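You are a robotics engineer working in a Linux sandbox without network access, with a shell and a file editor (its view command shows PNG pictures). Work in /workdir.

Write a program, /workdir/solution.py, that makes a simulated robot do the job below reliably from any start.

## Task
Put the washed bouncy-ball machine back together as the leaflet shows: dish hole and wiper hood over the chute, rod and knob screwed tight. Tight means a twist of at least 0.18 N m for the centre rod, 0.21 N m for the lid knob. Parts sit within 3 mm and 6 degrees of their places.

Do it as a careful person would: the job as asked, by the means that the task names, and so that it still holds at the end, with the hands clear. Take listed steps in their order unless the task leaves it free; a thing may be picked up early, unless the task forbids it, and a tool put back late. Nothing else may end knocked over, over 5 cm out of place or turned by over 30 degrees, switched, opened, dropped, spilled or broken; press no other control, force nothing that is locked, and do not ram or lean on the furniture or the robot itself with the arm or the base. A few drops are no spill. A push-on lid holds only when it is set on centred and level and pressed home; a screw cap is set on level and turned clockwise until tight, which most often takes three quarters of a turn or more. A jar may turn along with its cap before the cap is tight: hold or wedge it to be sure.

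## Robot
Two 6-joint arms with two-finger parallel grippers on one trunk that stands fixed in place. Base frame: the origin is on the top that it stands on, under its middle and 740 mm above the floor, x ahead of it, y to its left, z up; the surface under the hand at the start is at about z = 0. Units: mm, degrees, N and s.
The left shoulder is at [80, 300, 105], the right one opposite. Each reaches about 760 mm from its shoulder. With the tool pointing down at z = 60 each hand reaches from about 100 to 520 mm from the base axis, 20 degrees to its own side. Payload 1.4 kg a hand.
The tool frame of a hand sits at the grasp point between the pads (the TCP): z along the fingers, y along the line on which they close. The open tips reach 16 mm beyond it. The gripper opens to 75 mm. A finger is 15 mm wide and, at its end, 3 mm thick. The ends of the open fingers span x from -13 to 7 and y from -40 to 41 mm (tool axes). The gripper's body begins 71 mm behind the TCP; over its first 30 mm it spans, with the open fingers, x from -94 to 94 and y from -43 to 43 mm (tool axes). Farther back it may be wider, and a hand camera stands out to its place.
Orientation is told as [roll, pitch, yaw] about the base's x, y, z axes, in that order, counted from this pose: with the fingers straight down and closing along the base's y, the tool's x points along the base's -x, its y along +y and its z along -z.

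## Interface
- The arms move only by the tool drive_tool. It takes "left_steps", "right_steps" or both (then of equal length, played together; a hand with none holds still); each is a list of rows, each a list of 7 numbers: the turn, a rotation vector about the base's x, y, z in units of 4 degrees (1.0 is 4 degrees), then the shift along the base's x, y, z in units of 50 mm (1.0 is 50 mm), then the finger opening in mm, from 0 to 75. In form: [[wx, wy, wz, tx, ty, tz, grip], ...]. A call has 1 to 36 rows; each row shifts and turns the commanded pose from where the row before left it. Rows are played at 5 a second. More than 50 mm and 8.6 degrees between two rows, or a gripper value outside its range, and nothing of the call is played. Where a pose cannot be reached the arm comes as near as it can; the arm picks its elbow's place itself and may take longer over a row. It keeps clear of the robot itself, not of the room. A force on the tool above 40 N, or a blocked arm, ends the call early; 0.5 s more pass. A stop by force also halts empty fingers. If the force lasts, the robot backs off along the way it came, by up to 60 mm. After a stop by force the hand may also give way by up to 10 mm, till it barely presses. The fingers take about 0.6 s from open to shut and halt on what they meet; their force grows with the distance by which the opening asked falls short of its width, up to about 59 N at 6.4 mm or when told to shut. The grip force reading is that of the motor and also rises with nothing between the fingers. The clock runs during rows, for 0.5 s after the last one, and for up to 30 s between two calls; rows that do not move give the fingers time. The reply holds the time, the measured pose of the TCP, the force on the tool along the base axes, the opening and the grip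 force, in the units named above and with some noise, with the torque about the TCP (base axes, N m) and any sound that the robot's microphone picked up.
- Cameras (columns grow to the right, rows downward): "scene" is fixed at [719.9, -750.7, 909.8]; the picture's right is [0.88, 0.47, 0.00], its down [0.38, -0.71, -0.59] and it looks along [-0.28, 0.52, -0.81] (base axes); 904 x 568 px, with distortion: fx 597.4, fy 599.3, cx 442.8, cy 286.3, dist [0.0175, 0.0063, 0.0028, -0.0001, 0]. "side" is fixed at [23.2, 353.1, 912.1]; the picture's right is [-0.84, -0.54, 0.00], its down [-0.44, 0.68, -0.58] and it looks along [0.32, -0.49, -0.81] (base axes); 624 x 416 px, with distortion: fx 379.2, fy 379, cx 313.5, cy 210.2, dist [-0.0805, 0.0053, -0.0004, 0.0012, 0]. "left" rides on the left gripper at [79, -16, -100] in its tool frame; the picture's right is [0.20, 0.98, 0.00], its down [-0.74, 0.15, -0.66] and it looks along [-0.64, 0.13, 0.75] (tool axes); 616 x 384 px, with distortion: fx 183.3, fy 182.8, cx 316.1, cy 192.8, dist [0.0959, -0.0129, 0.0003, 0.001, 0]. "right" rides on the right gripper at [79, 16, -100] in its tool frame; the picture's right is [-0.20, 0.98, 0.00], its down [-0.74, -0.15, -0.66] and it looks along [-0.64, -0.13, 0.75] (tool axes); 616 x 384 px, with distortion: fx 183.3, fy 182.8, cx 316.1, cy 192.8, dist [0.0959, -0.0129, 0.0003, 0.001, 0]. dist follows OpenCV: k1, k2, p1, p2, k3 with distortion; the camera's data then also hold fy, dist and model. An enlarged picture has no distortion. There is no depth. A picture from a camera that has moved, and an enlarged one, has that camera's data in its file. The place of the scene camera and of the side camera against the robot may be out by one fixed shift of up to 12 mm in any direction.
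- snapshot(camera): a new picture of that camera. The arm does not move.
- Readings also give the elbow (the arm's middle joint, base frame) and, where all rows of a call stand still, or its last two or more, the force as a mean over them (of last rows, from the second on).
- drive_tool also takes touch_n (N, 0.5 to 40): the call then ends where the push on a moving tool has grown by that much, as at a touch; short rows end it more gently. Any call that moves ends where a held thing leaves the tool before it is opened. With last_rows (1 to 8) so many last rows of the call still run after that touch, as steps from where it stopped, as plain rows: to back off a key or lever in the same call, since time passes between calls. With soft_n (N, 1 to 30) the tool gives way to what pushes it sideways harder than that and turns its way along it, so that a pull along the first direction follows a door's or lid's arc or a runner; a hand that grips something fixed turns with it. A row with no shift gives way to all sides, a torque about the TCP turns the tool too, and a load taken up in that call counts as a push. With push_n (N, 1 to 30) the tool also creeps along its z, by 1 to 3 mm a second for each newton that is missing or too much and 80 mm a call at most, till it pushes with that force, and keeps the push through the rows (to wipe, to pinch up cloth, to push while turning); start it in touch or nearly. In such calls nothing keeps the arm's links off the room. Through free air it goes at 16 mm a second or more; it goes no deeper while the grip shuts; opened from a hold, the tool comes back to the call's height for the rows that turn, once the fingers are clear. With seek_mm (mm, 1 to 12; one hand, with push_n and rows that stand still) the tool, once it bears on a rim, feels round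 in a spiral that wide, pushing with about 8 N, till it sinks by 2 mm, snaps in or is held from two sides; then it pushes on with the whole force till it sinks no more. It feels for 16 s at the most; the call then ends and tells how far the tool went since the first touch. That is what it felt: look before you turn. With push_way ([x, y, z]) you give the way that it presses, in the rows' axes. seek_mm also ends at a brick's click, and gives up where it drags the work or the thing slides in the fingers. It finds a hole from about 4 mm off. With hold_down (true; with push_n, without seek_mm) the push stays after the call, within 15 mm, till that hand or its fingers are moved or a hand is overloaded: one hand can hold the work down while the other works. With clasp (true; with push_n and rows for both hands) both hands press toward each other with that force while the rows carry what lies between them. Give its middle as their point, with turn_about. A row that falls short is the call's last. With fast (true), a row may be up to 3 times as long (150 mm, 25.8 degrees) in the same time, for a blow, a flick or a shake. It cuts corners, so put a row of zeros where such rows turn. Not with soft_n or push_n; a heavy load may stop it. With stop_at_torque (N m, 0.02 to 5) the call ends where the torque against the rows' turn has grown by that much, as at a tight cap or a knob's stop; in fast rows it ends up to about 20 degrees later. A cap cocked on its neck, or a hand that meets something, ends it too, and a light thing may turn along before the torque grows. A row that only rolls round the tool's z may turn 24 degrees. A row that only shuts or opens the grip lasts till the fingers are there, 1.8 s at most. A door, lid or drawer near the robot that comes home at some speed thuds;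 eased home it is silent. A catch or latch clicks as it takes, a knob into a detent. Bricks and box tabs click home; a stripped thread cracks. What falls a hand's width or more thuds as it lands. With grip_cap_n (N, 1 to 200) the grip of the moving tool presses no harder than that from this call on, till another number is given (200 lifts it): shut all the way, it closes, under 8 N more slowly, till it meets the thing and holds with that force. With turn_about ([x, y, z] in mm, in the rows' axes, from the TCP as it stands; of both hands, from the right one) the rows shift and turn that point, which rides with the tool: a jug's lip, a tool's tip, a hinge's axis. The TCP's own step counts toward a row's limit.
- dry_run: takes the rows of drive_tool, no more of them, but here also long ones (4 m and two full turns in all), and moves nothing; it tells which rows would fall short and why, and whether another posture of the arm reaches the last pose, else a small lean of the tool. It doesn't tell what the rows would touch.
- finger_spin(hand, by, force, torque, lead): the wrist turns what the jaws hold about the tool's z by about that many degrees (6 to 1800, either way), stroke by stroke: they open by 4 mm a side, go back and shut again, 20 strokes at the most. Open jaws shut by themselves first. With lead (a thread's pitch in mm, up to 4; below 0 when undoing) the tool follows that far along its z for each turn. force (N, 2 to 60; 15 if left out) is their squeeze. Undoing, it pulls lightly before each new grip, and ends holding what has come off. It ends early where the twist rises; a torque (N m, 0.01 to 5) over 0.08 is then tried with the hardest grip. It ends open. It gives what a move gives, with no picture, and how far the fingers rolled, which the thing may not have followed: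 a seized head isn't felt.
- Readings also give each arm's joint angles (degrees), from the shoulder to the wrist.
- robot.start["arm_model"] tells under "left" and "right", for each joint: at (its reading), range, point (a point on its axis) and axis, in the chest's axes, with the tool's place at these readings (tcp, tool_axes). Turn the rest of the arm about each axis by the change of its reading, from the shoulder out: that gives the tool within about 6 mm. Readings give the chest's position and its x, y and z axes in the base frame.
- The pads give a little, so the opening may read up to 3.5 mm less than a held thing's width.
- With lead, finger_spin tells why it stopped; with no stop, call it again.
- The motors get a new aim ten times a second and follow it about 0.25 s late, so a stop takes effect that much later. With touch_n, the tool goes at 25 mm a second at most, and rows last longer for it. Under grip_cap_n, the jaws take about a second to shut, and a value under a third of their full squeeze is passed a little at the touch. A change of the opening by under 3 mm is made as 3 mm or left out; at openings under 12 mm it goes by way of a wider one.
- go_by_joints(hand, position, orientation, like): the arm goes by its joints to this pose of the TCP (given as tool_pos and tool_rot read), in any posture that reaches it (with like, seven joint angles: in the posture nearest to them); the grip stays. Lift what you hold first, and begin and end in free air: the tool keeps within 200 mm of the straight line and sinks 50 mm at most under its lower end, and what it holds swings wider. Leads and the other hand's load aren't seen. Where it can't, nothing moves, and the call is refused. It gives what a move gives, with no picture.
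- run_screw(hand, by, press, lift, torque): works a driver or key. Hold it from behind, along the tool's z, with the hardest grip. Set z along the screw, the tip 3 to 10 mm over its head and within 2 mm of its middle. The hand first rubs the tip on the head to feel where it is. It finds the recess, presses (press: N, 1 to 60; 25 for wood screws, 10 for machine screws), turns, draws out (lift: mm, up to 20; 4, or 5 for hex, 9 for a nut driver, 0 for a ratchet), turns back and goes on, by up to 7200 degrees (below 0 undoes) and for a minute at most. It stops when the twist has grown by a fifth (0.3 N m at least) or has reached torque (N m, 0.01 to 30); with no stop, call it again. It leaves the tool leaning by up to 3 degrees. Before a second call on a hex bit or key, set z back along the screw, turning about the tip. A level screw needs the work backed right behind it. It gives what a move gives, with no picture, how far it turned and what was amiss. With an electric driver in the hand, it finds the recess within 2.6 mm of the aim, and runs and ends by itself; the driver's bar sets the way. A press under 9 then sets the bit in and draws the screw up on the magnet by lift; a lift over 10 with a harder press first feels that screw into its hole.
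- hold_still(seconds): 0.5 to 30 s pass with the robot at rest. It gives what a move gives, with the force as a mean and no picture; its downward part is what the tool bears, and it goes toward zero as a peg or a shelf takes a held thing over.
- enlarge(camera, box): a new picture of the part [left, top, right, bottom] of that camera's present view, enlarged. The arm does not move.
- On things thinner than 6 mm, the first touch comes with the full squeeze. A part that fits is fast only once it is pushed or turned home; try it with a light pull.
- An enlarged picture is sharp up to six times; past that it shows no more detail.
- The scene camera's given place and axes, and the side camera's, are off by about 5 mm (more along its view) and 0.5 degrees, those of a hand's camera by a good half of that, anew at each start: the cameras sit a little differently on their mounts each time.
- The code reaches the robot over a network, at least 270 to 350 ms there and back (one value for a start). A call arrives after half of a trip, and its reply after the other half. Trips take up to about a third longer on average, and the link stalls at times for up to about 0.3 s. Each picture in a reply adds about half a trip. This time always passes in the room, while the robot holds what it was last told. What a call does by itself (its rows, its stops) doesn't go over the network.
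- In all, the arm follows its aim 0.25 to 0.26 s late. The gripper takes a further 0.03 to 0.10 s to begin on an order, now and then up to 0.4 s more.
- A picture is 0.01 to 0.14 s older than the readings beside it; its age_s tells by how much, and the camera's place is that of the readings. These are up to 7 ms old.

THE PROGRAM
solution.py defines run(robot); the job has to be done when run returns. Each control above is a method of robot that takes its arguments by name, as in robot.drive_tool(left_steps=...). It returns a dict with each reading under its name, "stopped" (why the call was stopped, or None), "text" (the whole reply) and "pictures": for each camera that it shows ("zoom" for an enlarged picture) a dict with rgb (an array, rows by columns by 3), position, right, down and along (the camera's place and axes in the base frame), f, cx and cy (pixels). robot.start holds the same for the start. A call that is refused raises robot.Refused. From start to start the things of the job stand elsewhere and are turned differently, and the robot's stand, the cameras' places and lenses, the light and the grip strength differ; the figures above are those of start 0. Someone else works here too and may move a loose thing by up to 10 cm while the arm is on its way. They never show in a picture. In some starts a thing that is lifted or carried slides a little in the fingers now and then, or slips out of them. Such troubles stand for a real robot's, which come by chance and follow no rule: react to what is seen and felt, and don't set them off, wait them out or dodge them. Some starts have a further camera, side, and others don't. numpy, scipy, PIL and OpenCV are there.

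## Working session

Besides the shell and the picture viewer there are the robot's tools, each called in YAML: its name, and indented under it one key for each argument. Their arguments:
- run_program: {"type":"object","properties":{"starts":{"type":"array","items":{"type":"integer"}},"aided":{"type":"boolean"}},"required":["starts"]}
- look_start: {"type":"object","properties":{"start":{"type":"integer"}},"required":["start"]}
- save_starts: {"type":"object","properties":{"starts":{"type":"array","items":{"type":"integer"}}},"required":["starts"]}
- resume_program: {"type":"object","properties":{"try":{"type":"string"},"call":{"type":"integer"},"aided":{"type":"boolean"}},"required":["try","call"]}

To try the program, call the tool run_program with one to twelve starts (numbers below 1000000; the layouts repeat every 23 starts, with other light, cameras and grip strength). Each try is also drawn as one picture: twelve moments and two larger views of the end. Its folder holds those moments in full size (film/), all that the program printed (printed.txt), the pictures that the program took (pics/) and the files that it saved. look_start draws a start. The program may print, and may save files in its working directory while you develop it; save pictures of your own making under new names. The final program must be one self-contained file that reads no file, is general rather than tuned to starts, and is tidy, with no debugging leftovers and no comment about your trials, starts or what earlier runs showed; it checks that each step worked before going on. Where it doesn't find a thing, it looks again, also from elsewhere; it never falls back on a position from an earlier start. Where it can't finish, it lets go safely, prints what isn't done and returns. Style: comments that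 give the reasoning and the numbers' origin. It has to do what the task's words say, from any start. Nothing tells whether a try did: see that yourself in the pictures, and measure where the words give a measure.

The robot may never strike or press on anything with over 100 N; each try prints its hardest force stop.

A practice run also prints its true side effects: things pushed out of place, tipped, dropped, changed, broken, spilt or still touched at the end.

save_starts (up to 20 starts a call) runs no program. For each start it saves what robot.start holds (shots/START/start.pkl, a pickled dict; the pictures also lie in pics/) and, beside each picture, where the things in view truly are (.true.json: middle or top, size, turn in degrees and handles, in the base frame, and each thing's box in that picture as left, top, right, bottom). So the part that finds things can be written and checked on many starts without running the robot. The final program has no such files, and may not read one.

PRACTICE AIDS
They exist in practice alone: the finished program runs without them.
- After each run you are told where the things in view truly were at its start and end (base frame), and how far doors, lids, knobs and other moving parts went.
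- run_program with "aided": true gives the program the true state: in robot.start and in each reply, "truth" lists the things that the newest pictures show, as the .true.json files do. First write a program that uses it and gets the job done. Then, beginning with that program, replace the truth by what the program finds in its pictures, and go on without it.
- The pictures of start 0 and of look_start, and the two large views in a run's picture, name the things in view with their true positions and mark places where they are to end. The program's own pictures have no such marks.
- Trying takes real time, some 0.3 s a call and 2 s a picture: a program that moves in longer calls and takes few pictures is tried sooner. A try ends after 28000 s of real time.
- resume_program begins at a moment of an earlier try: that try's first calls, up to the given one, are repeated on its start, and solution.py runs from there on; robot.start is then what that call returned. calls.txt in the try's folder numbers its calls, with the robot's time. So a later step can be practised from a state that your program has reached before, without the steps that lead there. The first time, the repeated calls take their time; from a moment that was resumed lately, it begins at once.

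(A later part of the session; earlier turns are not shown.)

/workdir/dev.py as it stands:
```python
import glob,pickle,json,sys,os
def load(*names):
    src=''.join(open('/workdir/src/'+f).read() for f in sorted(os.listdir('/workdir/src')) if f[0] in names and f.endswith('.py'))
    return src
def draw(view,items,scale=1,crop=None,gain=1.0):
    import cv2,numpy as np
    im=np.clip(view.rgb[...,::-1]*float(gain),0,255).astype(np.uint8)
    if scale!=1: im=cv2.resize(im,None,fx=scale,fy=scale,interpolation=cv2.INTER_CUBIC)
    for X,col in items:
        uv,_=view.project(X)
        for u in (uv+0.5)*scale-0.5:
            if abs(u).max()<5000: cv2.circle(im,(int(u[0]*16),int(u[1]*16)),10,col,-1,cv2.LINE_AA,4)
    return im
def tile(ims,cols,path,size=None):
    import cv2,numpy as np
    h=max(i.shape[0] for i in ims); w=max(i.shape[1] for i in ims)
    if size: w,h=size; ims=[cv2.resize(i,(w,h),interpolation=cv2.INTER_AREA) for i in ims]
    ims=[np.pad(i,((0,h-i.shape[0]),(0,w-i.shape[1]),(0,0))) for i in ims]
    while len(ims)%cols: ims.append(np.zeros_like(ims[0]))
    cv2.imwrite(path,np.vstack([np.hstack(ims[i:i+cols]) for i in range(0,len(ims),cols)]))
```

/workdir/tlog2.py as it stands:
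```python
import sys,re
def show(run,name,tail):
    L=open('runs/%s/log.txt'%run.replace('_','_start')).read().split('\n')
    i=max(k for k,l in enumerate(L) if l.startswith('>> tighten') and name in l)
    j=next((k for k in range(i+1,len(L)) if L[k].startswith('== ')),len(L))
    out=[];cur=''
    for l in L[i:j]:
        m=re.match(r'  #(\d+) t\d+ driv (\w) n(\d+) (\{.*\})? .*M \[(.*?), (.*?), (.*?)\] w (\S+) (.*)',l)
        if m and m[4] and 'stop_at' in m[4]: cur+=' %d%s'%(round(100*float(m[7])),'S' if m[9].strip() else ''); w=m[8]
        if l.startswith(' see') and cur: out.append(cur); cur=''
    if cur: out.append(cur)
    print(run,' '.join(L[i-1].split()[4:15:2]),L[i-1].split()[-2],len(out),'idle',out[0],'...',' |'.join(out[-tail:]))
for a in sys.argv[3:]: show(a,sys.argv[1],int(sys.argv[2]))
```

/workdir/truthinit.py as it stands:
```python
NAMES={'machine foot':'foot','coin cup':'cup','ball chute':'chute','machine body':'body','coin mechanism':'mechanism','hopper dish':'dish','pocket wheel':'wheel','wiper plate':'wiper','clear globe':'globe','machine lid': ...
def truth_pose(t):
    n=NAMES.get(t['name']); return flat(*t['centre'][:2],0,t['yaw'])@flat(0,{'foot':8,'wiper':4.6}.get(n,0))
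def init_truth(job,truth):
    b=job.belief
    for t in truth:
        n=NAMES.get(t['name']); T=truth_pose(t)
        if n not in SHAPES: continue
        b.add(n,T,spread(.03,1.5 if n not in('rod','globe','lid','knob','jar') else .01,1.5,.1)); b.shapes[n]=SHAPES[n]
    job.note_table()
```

```bash
cd /workdir; cat replay.py | head -30; ls runs/032_start163/film; python3 tlog2.py rod 8 032_163 032_170 032_164 032_165 032_166 032_169 032_167 032_172 032_173 032_168 032_171 032_174 2>&1 | sed 's/ .*idle/ /' | cut -c1-250; echo; python3 tlog2.py knob 10 032_163 032_170 032_164 032_165 032_166 032_169 032_167 032_172 032_173 032_168 032_171 032_174 2>&1 | sed 's/ .*idle/ /' | cut -c1-280
```

```text
"""Offline: redo saved `see` calls.  from replay import *"""
import dev,pickle,glob,time,os,sys
exec(dev.load(*'abcdefghijklmnop')); exec(open('/workdir/truthinit.py').read())
_s=open('/workdir/dbg.py').read(); exec(_s[_s.index('class _P('):_s.index('def load_state')])
np.set_printoptions(precision=2,suppress=True,linewidth=200)
def load_see(path):
    b,views,names,truth=undumb(pickle.load(open(path,'rb')))
    b.shapes={n:SHAPES.get(n,s) for n,s in b.shapes.items()}
    for s in SIDES:
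        w=b.shapes[s].high[1]*2-60; b.shapes[s]=make_fingers(round(w))
    out=[]
    for d in views:
        v=object.__new__(View); v.__dict__.update(d); v.fields={}
        v.smooth=cv2.GaussianBlur(v.rgb.astype(np.float32)+25,(0,0),0.9); out.append(v)
    return b,out,names,truth
def overlay(v,beliefs,names):
    im=v.rgb[...,::-1].copy()
    for b,col in zip(beliefs,((0,0,255),(0,255,255),(255,255,0))):
        for n in names:
            pts,_=b.outline(v,n,300)
            for u in v.project(apply(b.pose(n),pts))[0]: cv2.circle(im,(int(u[0]*16),int(u[1]*16)),9,col,-1,cv2.LINE_AA,4)
    return im
00_0s.png
01_50s.png
02_142s.png
03_261s.png
04_425s.png
05_665s.png
06_1018s.png
07_1259s.png
08_1566s.png
09_1928s.png
10_2640s.png
11_2950s.png
032_163   3 -2 1 3 5 -2 1 2 ...  6 5 | 5 2 | 2 9 7 12 9 2 5 5 | 6 18 5 8 8 7 10 0 | 4 6 8 50 46 33 53 | 1S | -5S | -1S
032_170   4 6 5 4 2 4 1 5 ...  6 2 | 8 4 | 7 5 3 1 11 3 2 0 | 2 8 7 8 9 2 5 0 | 2 13 9 54 31 37 45 | -13S | 1S | 5S
032_164   -5 8 1 5 2 6 3 -1 ...  6 2 | 8 2 | 5 9 5 9 8 12 7 5 | 4 7 11 4 8 4 5 -1 | 12 8 12 45 31 | -9S | 44 29 49 42 | 37 28 53 48
032_165   1 6 4 3 4 3 1 1 ...  8 0 | 2 -1 | 3 11 10 7 7 10 9 4 | 4 5 0 10 5 4 2 2 | -2 6 10 4 -2S | 52 53 48 29 | 32 50 45 31 | 40 53 67 29
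032_166   5 -7 8 4 5 3 10 3 ...  11 5 | 2 1 | 15 7 6 7 5 4 -4 8 | 7 9 -2 8 4 5 6 2 | 2 11 11 7 44 37 28 43 | 22 48 56 28 | 27 54 40 25 | 31 53 50 31
032_169   3 -7 6 -4 7 1 ...  8 7 | 8 11 6 -1 13 8 | 11 9 9 13 14 6 | 11 10 13 8 4 9 | 7 10 12 5 10 7 | 49 26 32 60 | 0S | 51 33 27 47
032_167   3 7 -1 4 2 6 1 1 ...  12 1 | 9 5 | 7 8 | 11 4 8 10 9 7 5 -4 | 4 5 7 6 10 -1 4 4 | 5 4 16 7 -1S | 22 50 49 25 | 23 48 47 22
032_172   9 3 0 3 2 6 5 6 ...  8 -2 | 5 1 | 7 8 8 9 6 8 6 9 | 7 3 6 4 3 6 7 5 | 12 3 1 8 45 31 48 | -8S | -14S | -18S
032_173   2 7 6 1 0 3 3 5 ...  3 -2 | 5 8 | 9 5 | 4 3 12 0 9 3 3 5 | 9 5 9 8 7 8 2 2 | 8 11 7 8 23 41 32 15 | 28 17 0S | 35 19 48 38
032_168   6 5 -4 6 -1 -1 ...  4 0 | 4 4 4 2 12 -6 | 4 7 5 9 6 -4 | 6 4 1 7 0 -4 | 3 4 -6 4 9 24 | 57 35 17 46 | 40 40 32 42 | 44 28 22 39
032_171   0 3 6 4 2 7 2 -6 ...  7 3 | 4 4 | 1 7 4 3 5 0 -1 5 | 4 8 7 3 6 2 -1 2 | -5 11 9 4 28 47 37 19 | 41 28 53 53 | 37 31 52 41 | 45 18 45 52
032_174   2 3 -2 3 4 ...  2 6 2 -2 4 | 6 7 3 2 1 | 3 6 2 2 -1 | 3 1 -2 4 21 | 34 55 44 23 | 35 48 46 24 | 36 46 49 25 | 32 43 26 33

032_163   3 -2 4 6 5 -1 ...  10 5 | 7 4 | 8 7 | 9 11 11 6 2 3 | 10 2 7 7 6 9 | 15 20 21 32 | -8S | 34 24 29 27 | 24 22 30 25 | -10S
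032_170   5 6 7 3 2 4 ...  3 2 | 3 4 | 4 5 | 4 10 10 12 1 2 | 9 8 10 5 4 9 | 15 19 22 26 | -16S | 4S | -13S | -21S
032_164   -2 3 2 3 3 3 ...  9 7 | 3 5 | 8 2 7 4 4 7 | 0 8 7 8 6 14 | 9 24 9 18 20 28 | 22 23 33 26 | 27 29 32 25 | 32 24 16 40 | 27 26 24 41 | -13S
032_165   11 5 4 10 6 5 ...  10 4 | 5 4 | 8 3 | 9 11 4 11 8 4 | 6 2 3 8 9 3 | 4 5 10 23 20 13 | 22 20 31 31 | 24 49 44 37 | -18S | -17S
032_166   3 1 3 12 3 2 ...  3 2 | 1 8 | 11 5 6 5 6 3 | 11 7 7 10 8 7 | 14 15 22 18 | 30 20 30 25 | 20 30 47 50 | 54 42 24 28 | -20S | 28 31 55 71
032_169   2 0 2 4 5 0 ...  9 5 | 5 6 | 2 4 | 8 -8 4 5 7 9 | 2 9 6 8 4 12 | 12 13 17 16 | 22 16 24 23 | 20 25 21 23 | 1S | -5S
032_167   0 -1 5 6 4 4 ...  6 5 | 8 3 | 1 12 8 7 6 8 | 3 7 5 7 5 7 | 11 12 13 13 19 | 20 20 24 39 | 18 28 28 28 | 29 33 25 28 | 29 63 35 24 | 30 29 26 31
032_172   -1 2 4 2 6 1 ...  9 -1 | 5 5 | 10 9 3 1 11 4 | 8 5 9 3 2 3 | 16 12 17 19 25 | 19 19 29 23 | 22 28 34 23 | 39 27 30 29 | 27 22 28 24 | 29 29 37 31
032_173   2 -1 8 2 5 5 ...  5 5 | 6 2 | 12 7 4 14 9 4 | 8 12 7 5 6 13 | 12 17 22 15 20 | 20 26 27 25 | 18 30 34 26 | 30 29 26 26 | 36 24 28 21 | 30 25 32 25
032_168   1 -3 2 1 4 6 ...  2 0 | 4 2 | 8 0 | 5 5 7 12 2 -1 | 9 7 8 12 12 12 | 10 14 16 24 23 | 18 29 46 32 | 27 22 29 50 | 26 27 30 48 | 19 38 38 40
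032_171   4 6 3 4 3 2 ...  4 5 | 12 3 | 7 6 5 9 9 5 | 3 6 7 10 6 11 | 22 14 18 15 | 20 20 18 26 | 23 31 29 49 | 20 32 19 29 | 25 32 29 30 | 21 29 30 38
032_174   0 3 -1 4 2 ...  9 -9 | 5 4 12 1 3 | 1 0 0 -2 -3 | 10 9 13 10 14 | 3 45 17 16 16 | 19 11 16 18 | 28 28 21 17 | 19 26 33 21 | 20 20 25 7 26 | 26 23 21 18
```

```bash
cd /workdir; ls runs | tail -15; wc -l src/*
```

```text
031_start154
031_start156
031_start161
032_start163
032_start164
032_start165
032_start166
032_start167
032_start168
032_start169
032_start170
032_start171
032_start172
032_start173
032_start174
    84 src/a_geo.py
    97 src/b_kin.py
   136 src/c_shape.py
   105 src/d_parts.py
   100 src/e_view.py
   245 src/f_fit.py
   196 src/g_room.py
   186 src/h_plan.py
   164 src/i_rig.py
   212 src/j_room.py
   356 src/jj_find.py
   610 src/k_job.py
  2491 total
```

```bash
cd /workdir; for d in runs/032_*; do echo "$d: $(grep -c '== LEG' $d/log.txt) legs; trouble: $(grep -c '!! TROUBLE' $d/log.txt)"; grep '!! TROUBLE\|>> misjudged' $d/log.txt | cut -c1-200; done
```

```text
runs/032_start163: 18 legs; trouble: 1
>> misjudged #58 left cup lead 0.000 -> 0.455 False
>> misjudged #106 right foot lead 0.000 -> 0.304 False
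>> misjudged #131 side chute lead 0.000 -> 0.439 False
>> misjudged #203 left body lead 0.000 -> 0.160 False
>> misjudged #252 left mechanism lead 0.000 -> 0.352 False
>> misjudged #298 left dish lead 0.000 -> 0.030 False
>> misjudged #300 left dish lead 0.030 -> 0.072 False
>> misjudged #302 left dish lead 0.072 -> 0.168 False
>> misjudged #369 left wheel lead 0.000 -> 0.086 False
!! TROUBLE in pick: Trouble("the wheel doesn't stand as it seemed to")
>> misjudged #380 left wheel lead 0.000 -> 0.088 False
>> misjudged #383 left wheel lead 0.088 -> 0.172 False
>> misjudged #425 right wiper lead 0.000 -> 0.384 False
>> misjudged #495 right rod lead 0.000 -> 0.852 False
>> misjudged #769 right globe lead 0.000 -> 0.717 False
>> misjudged #804 right lid lead 0.000 -> 0.899 False
>> misjudged #850 scene knob lead 0.000 -> 0.710 False
runs/032_start164: 16 legs; trouble: 0
>> misjudged #76 right cup lead 0.000 -> 0.449 False
>> misjudged #90 right foot lead 0.000 -> 0.274 False
>> misjudged #116 left chute lead 0.000 -> 0.289 False
>> misjudged #179 left body lead 0.000 -> 0.203 False
>> misjudged #222 scene mechanism lead 0.000 -> 0.178 False
>> misjudged #299 left dish lead 0.000 -> 0.029 False
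>> misjudged #301 left dish lead 0.029 -> 0.060 False
>> misjudged #303 left dish lead 0.060 -> 0.075 False
>> misjudged #305 left dish lead 0.075 -> 0.088 False
>> misjudged #348 left wheel lead 0.000 -> 0.095 False
>> misjudged #351 left wheel lead 0.095 -> 0.149 False
>> misjudged #396 right wiper lead 0.000 -> 0.396 False
>> misjudged #463 left rod lead 0.000 -> 0.905 False
>> misjudged #734 right globe lead 0.000 -> 0.822 False
>> misjudged #770 left lid lead 0.000 -> 0.787 False
>> misjudged #817 left knob lead 0.000 -> 0.760 False
runs/032_start165: 16 legs; trouble: 2
>> misjudged #51 right cup lead 0.000 -> 0.639 False
>> misjudged #65 right foot lead 0.000 -> 0.268 False
>> misjudged #86 right chute lead 0.000 -> 0.242 False
>> misjudged #165 right body lead 0.000 -> 0.105 True
!! TROUBLE in approach: Moved('body')
>> misjudged #245 right mechanism lead 0.000 -> 0.246 False
>> misjudged #291 right dish lead 0.000 -> 0.050 False
>> misjudged #294 right dish lead 0.050 -> 0.090 False
>> misjudged #296 right dish lead 0.090 -> 0.129 False
>> misjudged #342 right wheel lead 0.000 -> 0.088 False
>> misjudged #345 right wheel lead 0.088 -> 0.191 False
>> misjudged #386 right wiper lead 0.000 -> 0.286 False
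>> misjudged #426 right rod lead 0.000 -> 0.842 False
>> misjudged #715 right globe lead 0.000 -> 0.766 False
>> misjudged #752 right lid lead 0.000 -> 0.858 False
!! TROUBLE in approach: Trouble('the right arm was stopped on its way: stopped in row 36 (right hand): the held thing left the tool; the commanded pose is now the measured one')
>> misjudged #766 scene lid lead 0.000 -> 0.908 False
>> misjudged #814 right knob lead 0.000 -> 0.818 False
runs/032_start166: 13 legs; trouble: 0
>> misjudged #51 right cup lead 0.000 -> 0.299 False
>> misjudged #65 right foot lead 0.000 -> 0.278 False
>> misjudged #88 left chute lead 0.000 -> 0.225 False
>> misjudged #123 left body lead 0.000 -> 0.080 False
>> misjudged #126 left body lead 0.080 -> 0.105 False
>> misjudged #169 right mechanism lead 0.000 -> 0.264 False
>> misjudged #219 right dish lead 0.000 -> 0.016 False
>> misjudged #222 right dish lead 0.016 -> 0.061 False
>> misjudged #224 right dish lead 0.061 -> 0.097 False
>> misjudged #226 right dish lead 0.097 -> 0.122 False
>> misjudged #271 right wheel lead 0.000 -> 0.089 False
>> misjudged #274 right wheel lead 0.089 -> 0.176 False
>> misjudged #315 right wiper lead 0.000 -> 0.380 False
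>> misjudged #354 right rod lead 0.000 -> 0.907 False
>> misjudged #615 right globe lead 0.000 -> 0.649 False
>> misjudged #652 right lid lead 0.000 -> 0.904 False
>> misjudged #694 right knob lead 0.000 -> 0.747 False
runs/032_start167: 16 legs; trouble: 1
>> misjudged #58 left cup lead 0.000 -> 0.555 False
>> misjudged #72 left foot lead 0.000 -> 0.270 False
>> misjudged #93 left chute lead 0.000 -> 0.386 False
>> misjudged #128 left body lead 0.000 -> 0.232 False
>> misjudged #201 right mechanism lead 0.000 -> 0.202 False
>> misjudged #250 left dish lead 0.000 -> 0.059 False
>> misjudged #253 left dish lead 0.059 -> 0.099 False
>> misjudged #255 left dish lead 0.099 -> 0.126 False
>> misjudged #300 left wheel lead 0.000 -> 0.073 True
!! TROUBLE in approach: Moved('wheel')
>> misjudged #304 right wheel lead 0.073 -> 0.162 False
>> misjudged #379 left wiper lead 0.000 -> 0.379 False
>> misjudged #426 right rod lead 0.000 -> 0.862 False
>> misjudged #718 right globe lead 0.000 -> 0.677 False
>> misjudged #761 right lid lead 0.000 -> 0.888 False
>> misjudged #805 left knob lead 0.000 -> 0.447 False
runs/032_start168: 23 legs; trouble: 8
!! TROUBLE in approach: Moved('rod')
>> misjudged #101 left foot lead 0.000 -> 0.442 False
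!! TROUBLE in pick: Trouble('the left hand was stopped: stopped in row 11 (left hand): the held thing left the tool; the commanded pose is now the measured one')
>> misjudged #120 left foot lead 0.000 -> 0.289 False
>> misjudged #146 left cup lead 0.000 -> 0.659 False
>> misjudged #183 left chute lead 0.000 -> 0.563 False
!! TROUBLE in approach: Trouble('the left arm was stopped on its way: out of reach')
>> misjudged #226 left body lead 0.000 -> 0.252 False
!! TROUBLE in pick: Trouble('the left hand was stopped: stopped in row 13 (left hand): the held thing left the tool; the commanded pose is now the measured one')
>> misjudged #244 left body lead 0.000 -> 0.237 False
!! TROUBLE in approach: Trouble('the left arm was stopped on its way: out of reach')
>> misjudged #345 left mechanism lead 0.000 -> 0.214 False
!! TROUBLE in approach: Trouble('the left arm was stopped on its way: stopped in row 23 (left hand): the held thing left the tool; the commanded pose is now the measured one')
>> misjudged #361 left mechanism lead 0.000 -> 0.344 False
!! TROUBLE in approach: Moved('wiper')
>> misjudged #428 left dish lead 0.000 -> 0.040 False
>> misjudged #431 left dish lead 0.040 -> 0.088 False
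>> misjudged #433 left dish lead 0.088 -> 0.148 False
>> misjudged #478 left wheel lead 0.000 -> 0.105 False
!! TROUBLE in approach: Trouble('the left arm was stopped on its way: stopped in row 6 (left hand): the held thing left the tool; the commanded pose is now the measured one')
>> misjudged #514 left wheel lead 0.000 -> 0.082 False
>> misjudged #517 left wheel lead 0.082 -> 0.168 False
>> misjudged #567 left wiper lead 0.000 -> 0.421 False
>> misjudged #612 left rod lead 0.000 -> 0.922 False
>> misjudged #913 left globe lead 0.000 -> 0.658 False
>> misjudged #960 left lid lead 0.000 -> 0.688 False
>> misjudged #1009 left knob lead 0.000 -> 0.540 False
runs/032_start169: 16 legs; trouble: 0
>> misjudged #48 right cup lead 0.000 -> 0.466 False
>> misjudged #62 right foot lead 0.000 -> 0.351 False
>> misjudged #88 left chute lead 0.000 -> 0.179 False
>> misjudged #182 left body lead 0.000 -> 0.178 False
>> misjudged #292 left mechanism lead 0.000 -> 0.274 False
>> misjudged #368 right dish lead 0.000 -> 0.033 False
>> misjudged #371 right dish lead 0.033 -> 0.062 False
>> misjudged #373 right dish lead 0.062 -> 0.077 False
>> misjudged #418 right wheel lead 0.000 -> 0.083 False
>> misjudged #421 right wheel lead 0.083 -> 0.144 False
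>> misjudged #464 right wiper lead 0.000 -> 0.376 False
>> misjudged #506 right rod lead 0.000 -> 0.894 False
>> misjudged #805 right globe lead 0.000 -> 0.701 False
>> misjudged #842 right lid lead 0.000 -> 0.894 False
>> misjudged #887 scene knob lead 0.000 -> 0.727 False
runs/032_start170: 14 legs; trouble: 0
>> misjudged #69 left cup lead 0.000 -> 0.482 False
>> misjudged #84 left foot lead 0.000 -> 0.488 False
>> misjudged #108 right chute lead 0.000 -> 0.331 False
>> misjudged #166 left body lead 0.000 -> 0.116 False
>> misjudged #217 right mechanism lead 0.000 -> 0.259 False
>> misjudged #265 left dish lead 0.000 -> 0.036 False
>> misjudged #267 left dish lead 0.036 -> 0.073 False
>> misjudged #269 left dish lead 0.073 -> 0.087 False
>> misjudged #310 left wheel lead 0.000 -> 0.094 False
>> misjudged #313 left wheel lead 0.094 -> 0.189 False
>> misjudged #355 left wiper lead 0.000 -> 0.386 False
>> misjudged #426 right rod lead 0.000 -> 0.865 False
>> misjudged #702 left globe lead 0.000 -> 0.782 False
>> misjudged #745 left lid lead 0.000 -> 0.713 False
>> misjudged #796 right knob lead 0.000 -> 0.740 False
runs/032_start171: 15 legs; trouble: 0
>> misjudged #54 right cup lead 0.000 -> 0.370 False
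>> misjudged #67 right foot lead 0.000 -> 0.280 False
>> misjudged #94 right chute lead 0.000 -> 0.265 False
>> misjudged #145 left body lead 0.000 -> 0.082 False
>> misjudged #148 left body lead 0.082 -> 0.125 False
>> misjudged #192 right mechanism lead 0.000 -> 0.266 False
>> misjudged #291 left dish lead 0.000 -> 0.038 False
>> misjudged #293 left dish lead 0.038 -> 0.065 False
>> misjudged #295 left dish lead 0.065 -> 0.061 False
>> misjudged #297 left dish lead 0.061 -> 0.059 False
>> misjudged #340 right wheel lead 0.000 -> 0.086 False
>> misjudged #343 right wheel lead 0.086 -> 0.180 False
>> misjudged #415 right wiper lead 0.000 -> 0.382 False
>> misjudged #457 right rod lead 0.000 -> 0.884 False
>> misjudged #725 scene globe lead 0.000 -> 0.678 False
>> misjudged #763 right lid lead 0.000 -> 0.900 False
>> misjudged #809 side knob lead 0.000 -> 0.585 False
runs/032_start172: 18 legs; trouble: 2
>> misjudged #81 right cup lead 0.000 -> 0.471 False
!! TROUBLE in approach: Moved('foot')
>> misjudged #94 right foot lead 0.000 -> 0.221 False
>> misjudged #152 right chute lead 0.000 -> 0.462 False
!! TROUBLE in approach: Moved('chute')
>> misjudged #194 left body lead 0.000 -> 0.171 False
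>> misjudged #272 right mechanism lead 0.000 -> 0.267 False
>> misjudged #317 right dish lead 0.000 -> 0.030 False
>> misjudged #320 right dish lead 0.030 -> 0.058 False
>> misjudged #322 right dish lead 0.058 -> 0.086 False
>> misjudged #324 right dish lead 0.086 -> 0.087 False
>> misjudged #367 right wheel lead 0.000 -> 0.099 False
>> misjudged #370 right wheel lead 0.099 -> 0.199 False
>> misjudged #412 right wiper lead 0.000 -> 0.374 False
>> misjudged #489 right rod lead 0.000 -> 0.870 False
>> misjudged #769 right globe lead 0.000 -> 0.654 False
>> misjudged #809 right lid lead 0.000 -> 0.873 False
>> misjudged #857 right knob lead 0.000 -> 0.869 False
runs/032_start173: 16 legs; trouble: 0
>> misjudged #54 right foot lead 0.000 -> 0.406 False
>> misjudged #80 left cup lead 0.000 -> 0.552 False
>> misjudged #117 left chute lead 0.000 -> 0.392 False
>> misjudged #182 right body lead 0.000 -> 0.122 False
>> misjudged #228 right mechanism lead 0.000 -> 0.268 False
>> misjudged #274 left dish lead 0.000 -> 0.031 False
>> misjudged #276 left dish lead 0.031 -> 0.058 False
>> misjudged #278 left dish lead 0.058 -> 0.059 False
>> misjudged #324 right wheel lead 0.000 -> 0.091 False
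>> misjudged #326 right wheel lead 0.091 -> 0.185 False
>> misjudged #370 right wiper lead 0.000 -> 0.302 False
>> misjudged #441 right rod lead 0.000 -> 0.873 False
>> misjudged #698 right globe lead 0.000 -> 0.580 False
>> misjudged #739 right lid lead 0.000 -> 0.870 False
>> misjudged #779 right knob lead 0.000 -> 0.791 False
runs/032_start174: 20 legs; trouble: 2
>> misjudged #114 left foot lead 0.000 -> 0.192 False
>> misjudged #138 left cup lead 0.000 -> 0.628 False
>> misjudged #175 left chute lead 0.000 -> 0.416 False
!! TROUBLE in approach: Moved('body')
>> misjudged #253 left body lead 0.000 -> 0.208 False
>> misjudged #323 left mechanism lead 0.000 -> 0.188 False
>> misjudged #372 left dish lead 0.000 -> 0.037 True
!! TROUBLE in approach: Moved('dish')
>> misjudged #376 left dish lead 0.037 -> 0.073 False
>> misjudged #379 left dish lead 0.073 -> 0.121 False
>> misjudged #450 left wheel lead 0.000 -> 0.060 False
>> misjudged #452 left wheel lead 0.060 -> 0.125 False
>> misjudged #497 left wiper lead 0.000 -> 0.379 False
>> misjudged #563 left rod lead 0.000 -> 0.867 False
>> misjudged #929 left globe lead 0.000 -> 0.660 False
>> misjudged #972 left lid lead 0.000 -> 0.801 False
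>> misjudged #1015 left knob lead 0.000 -> 0.847 False
```

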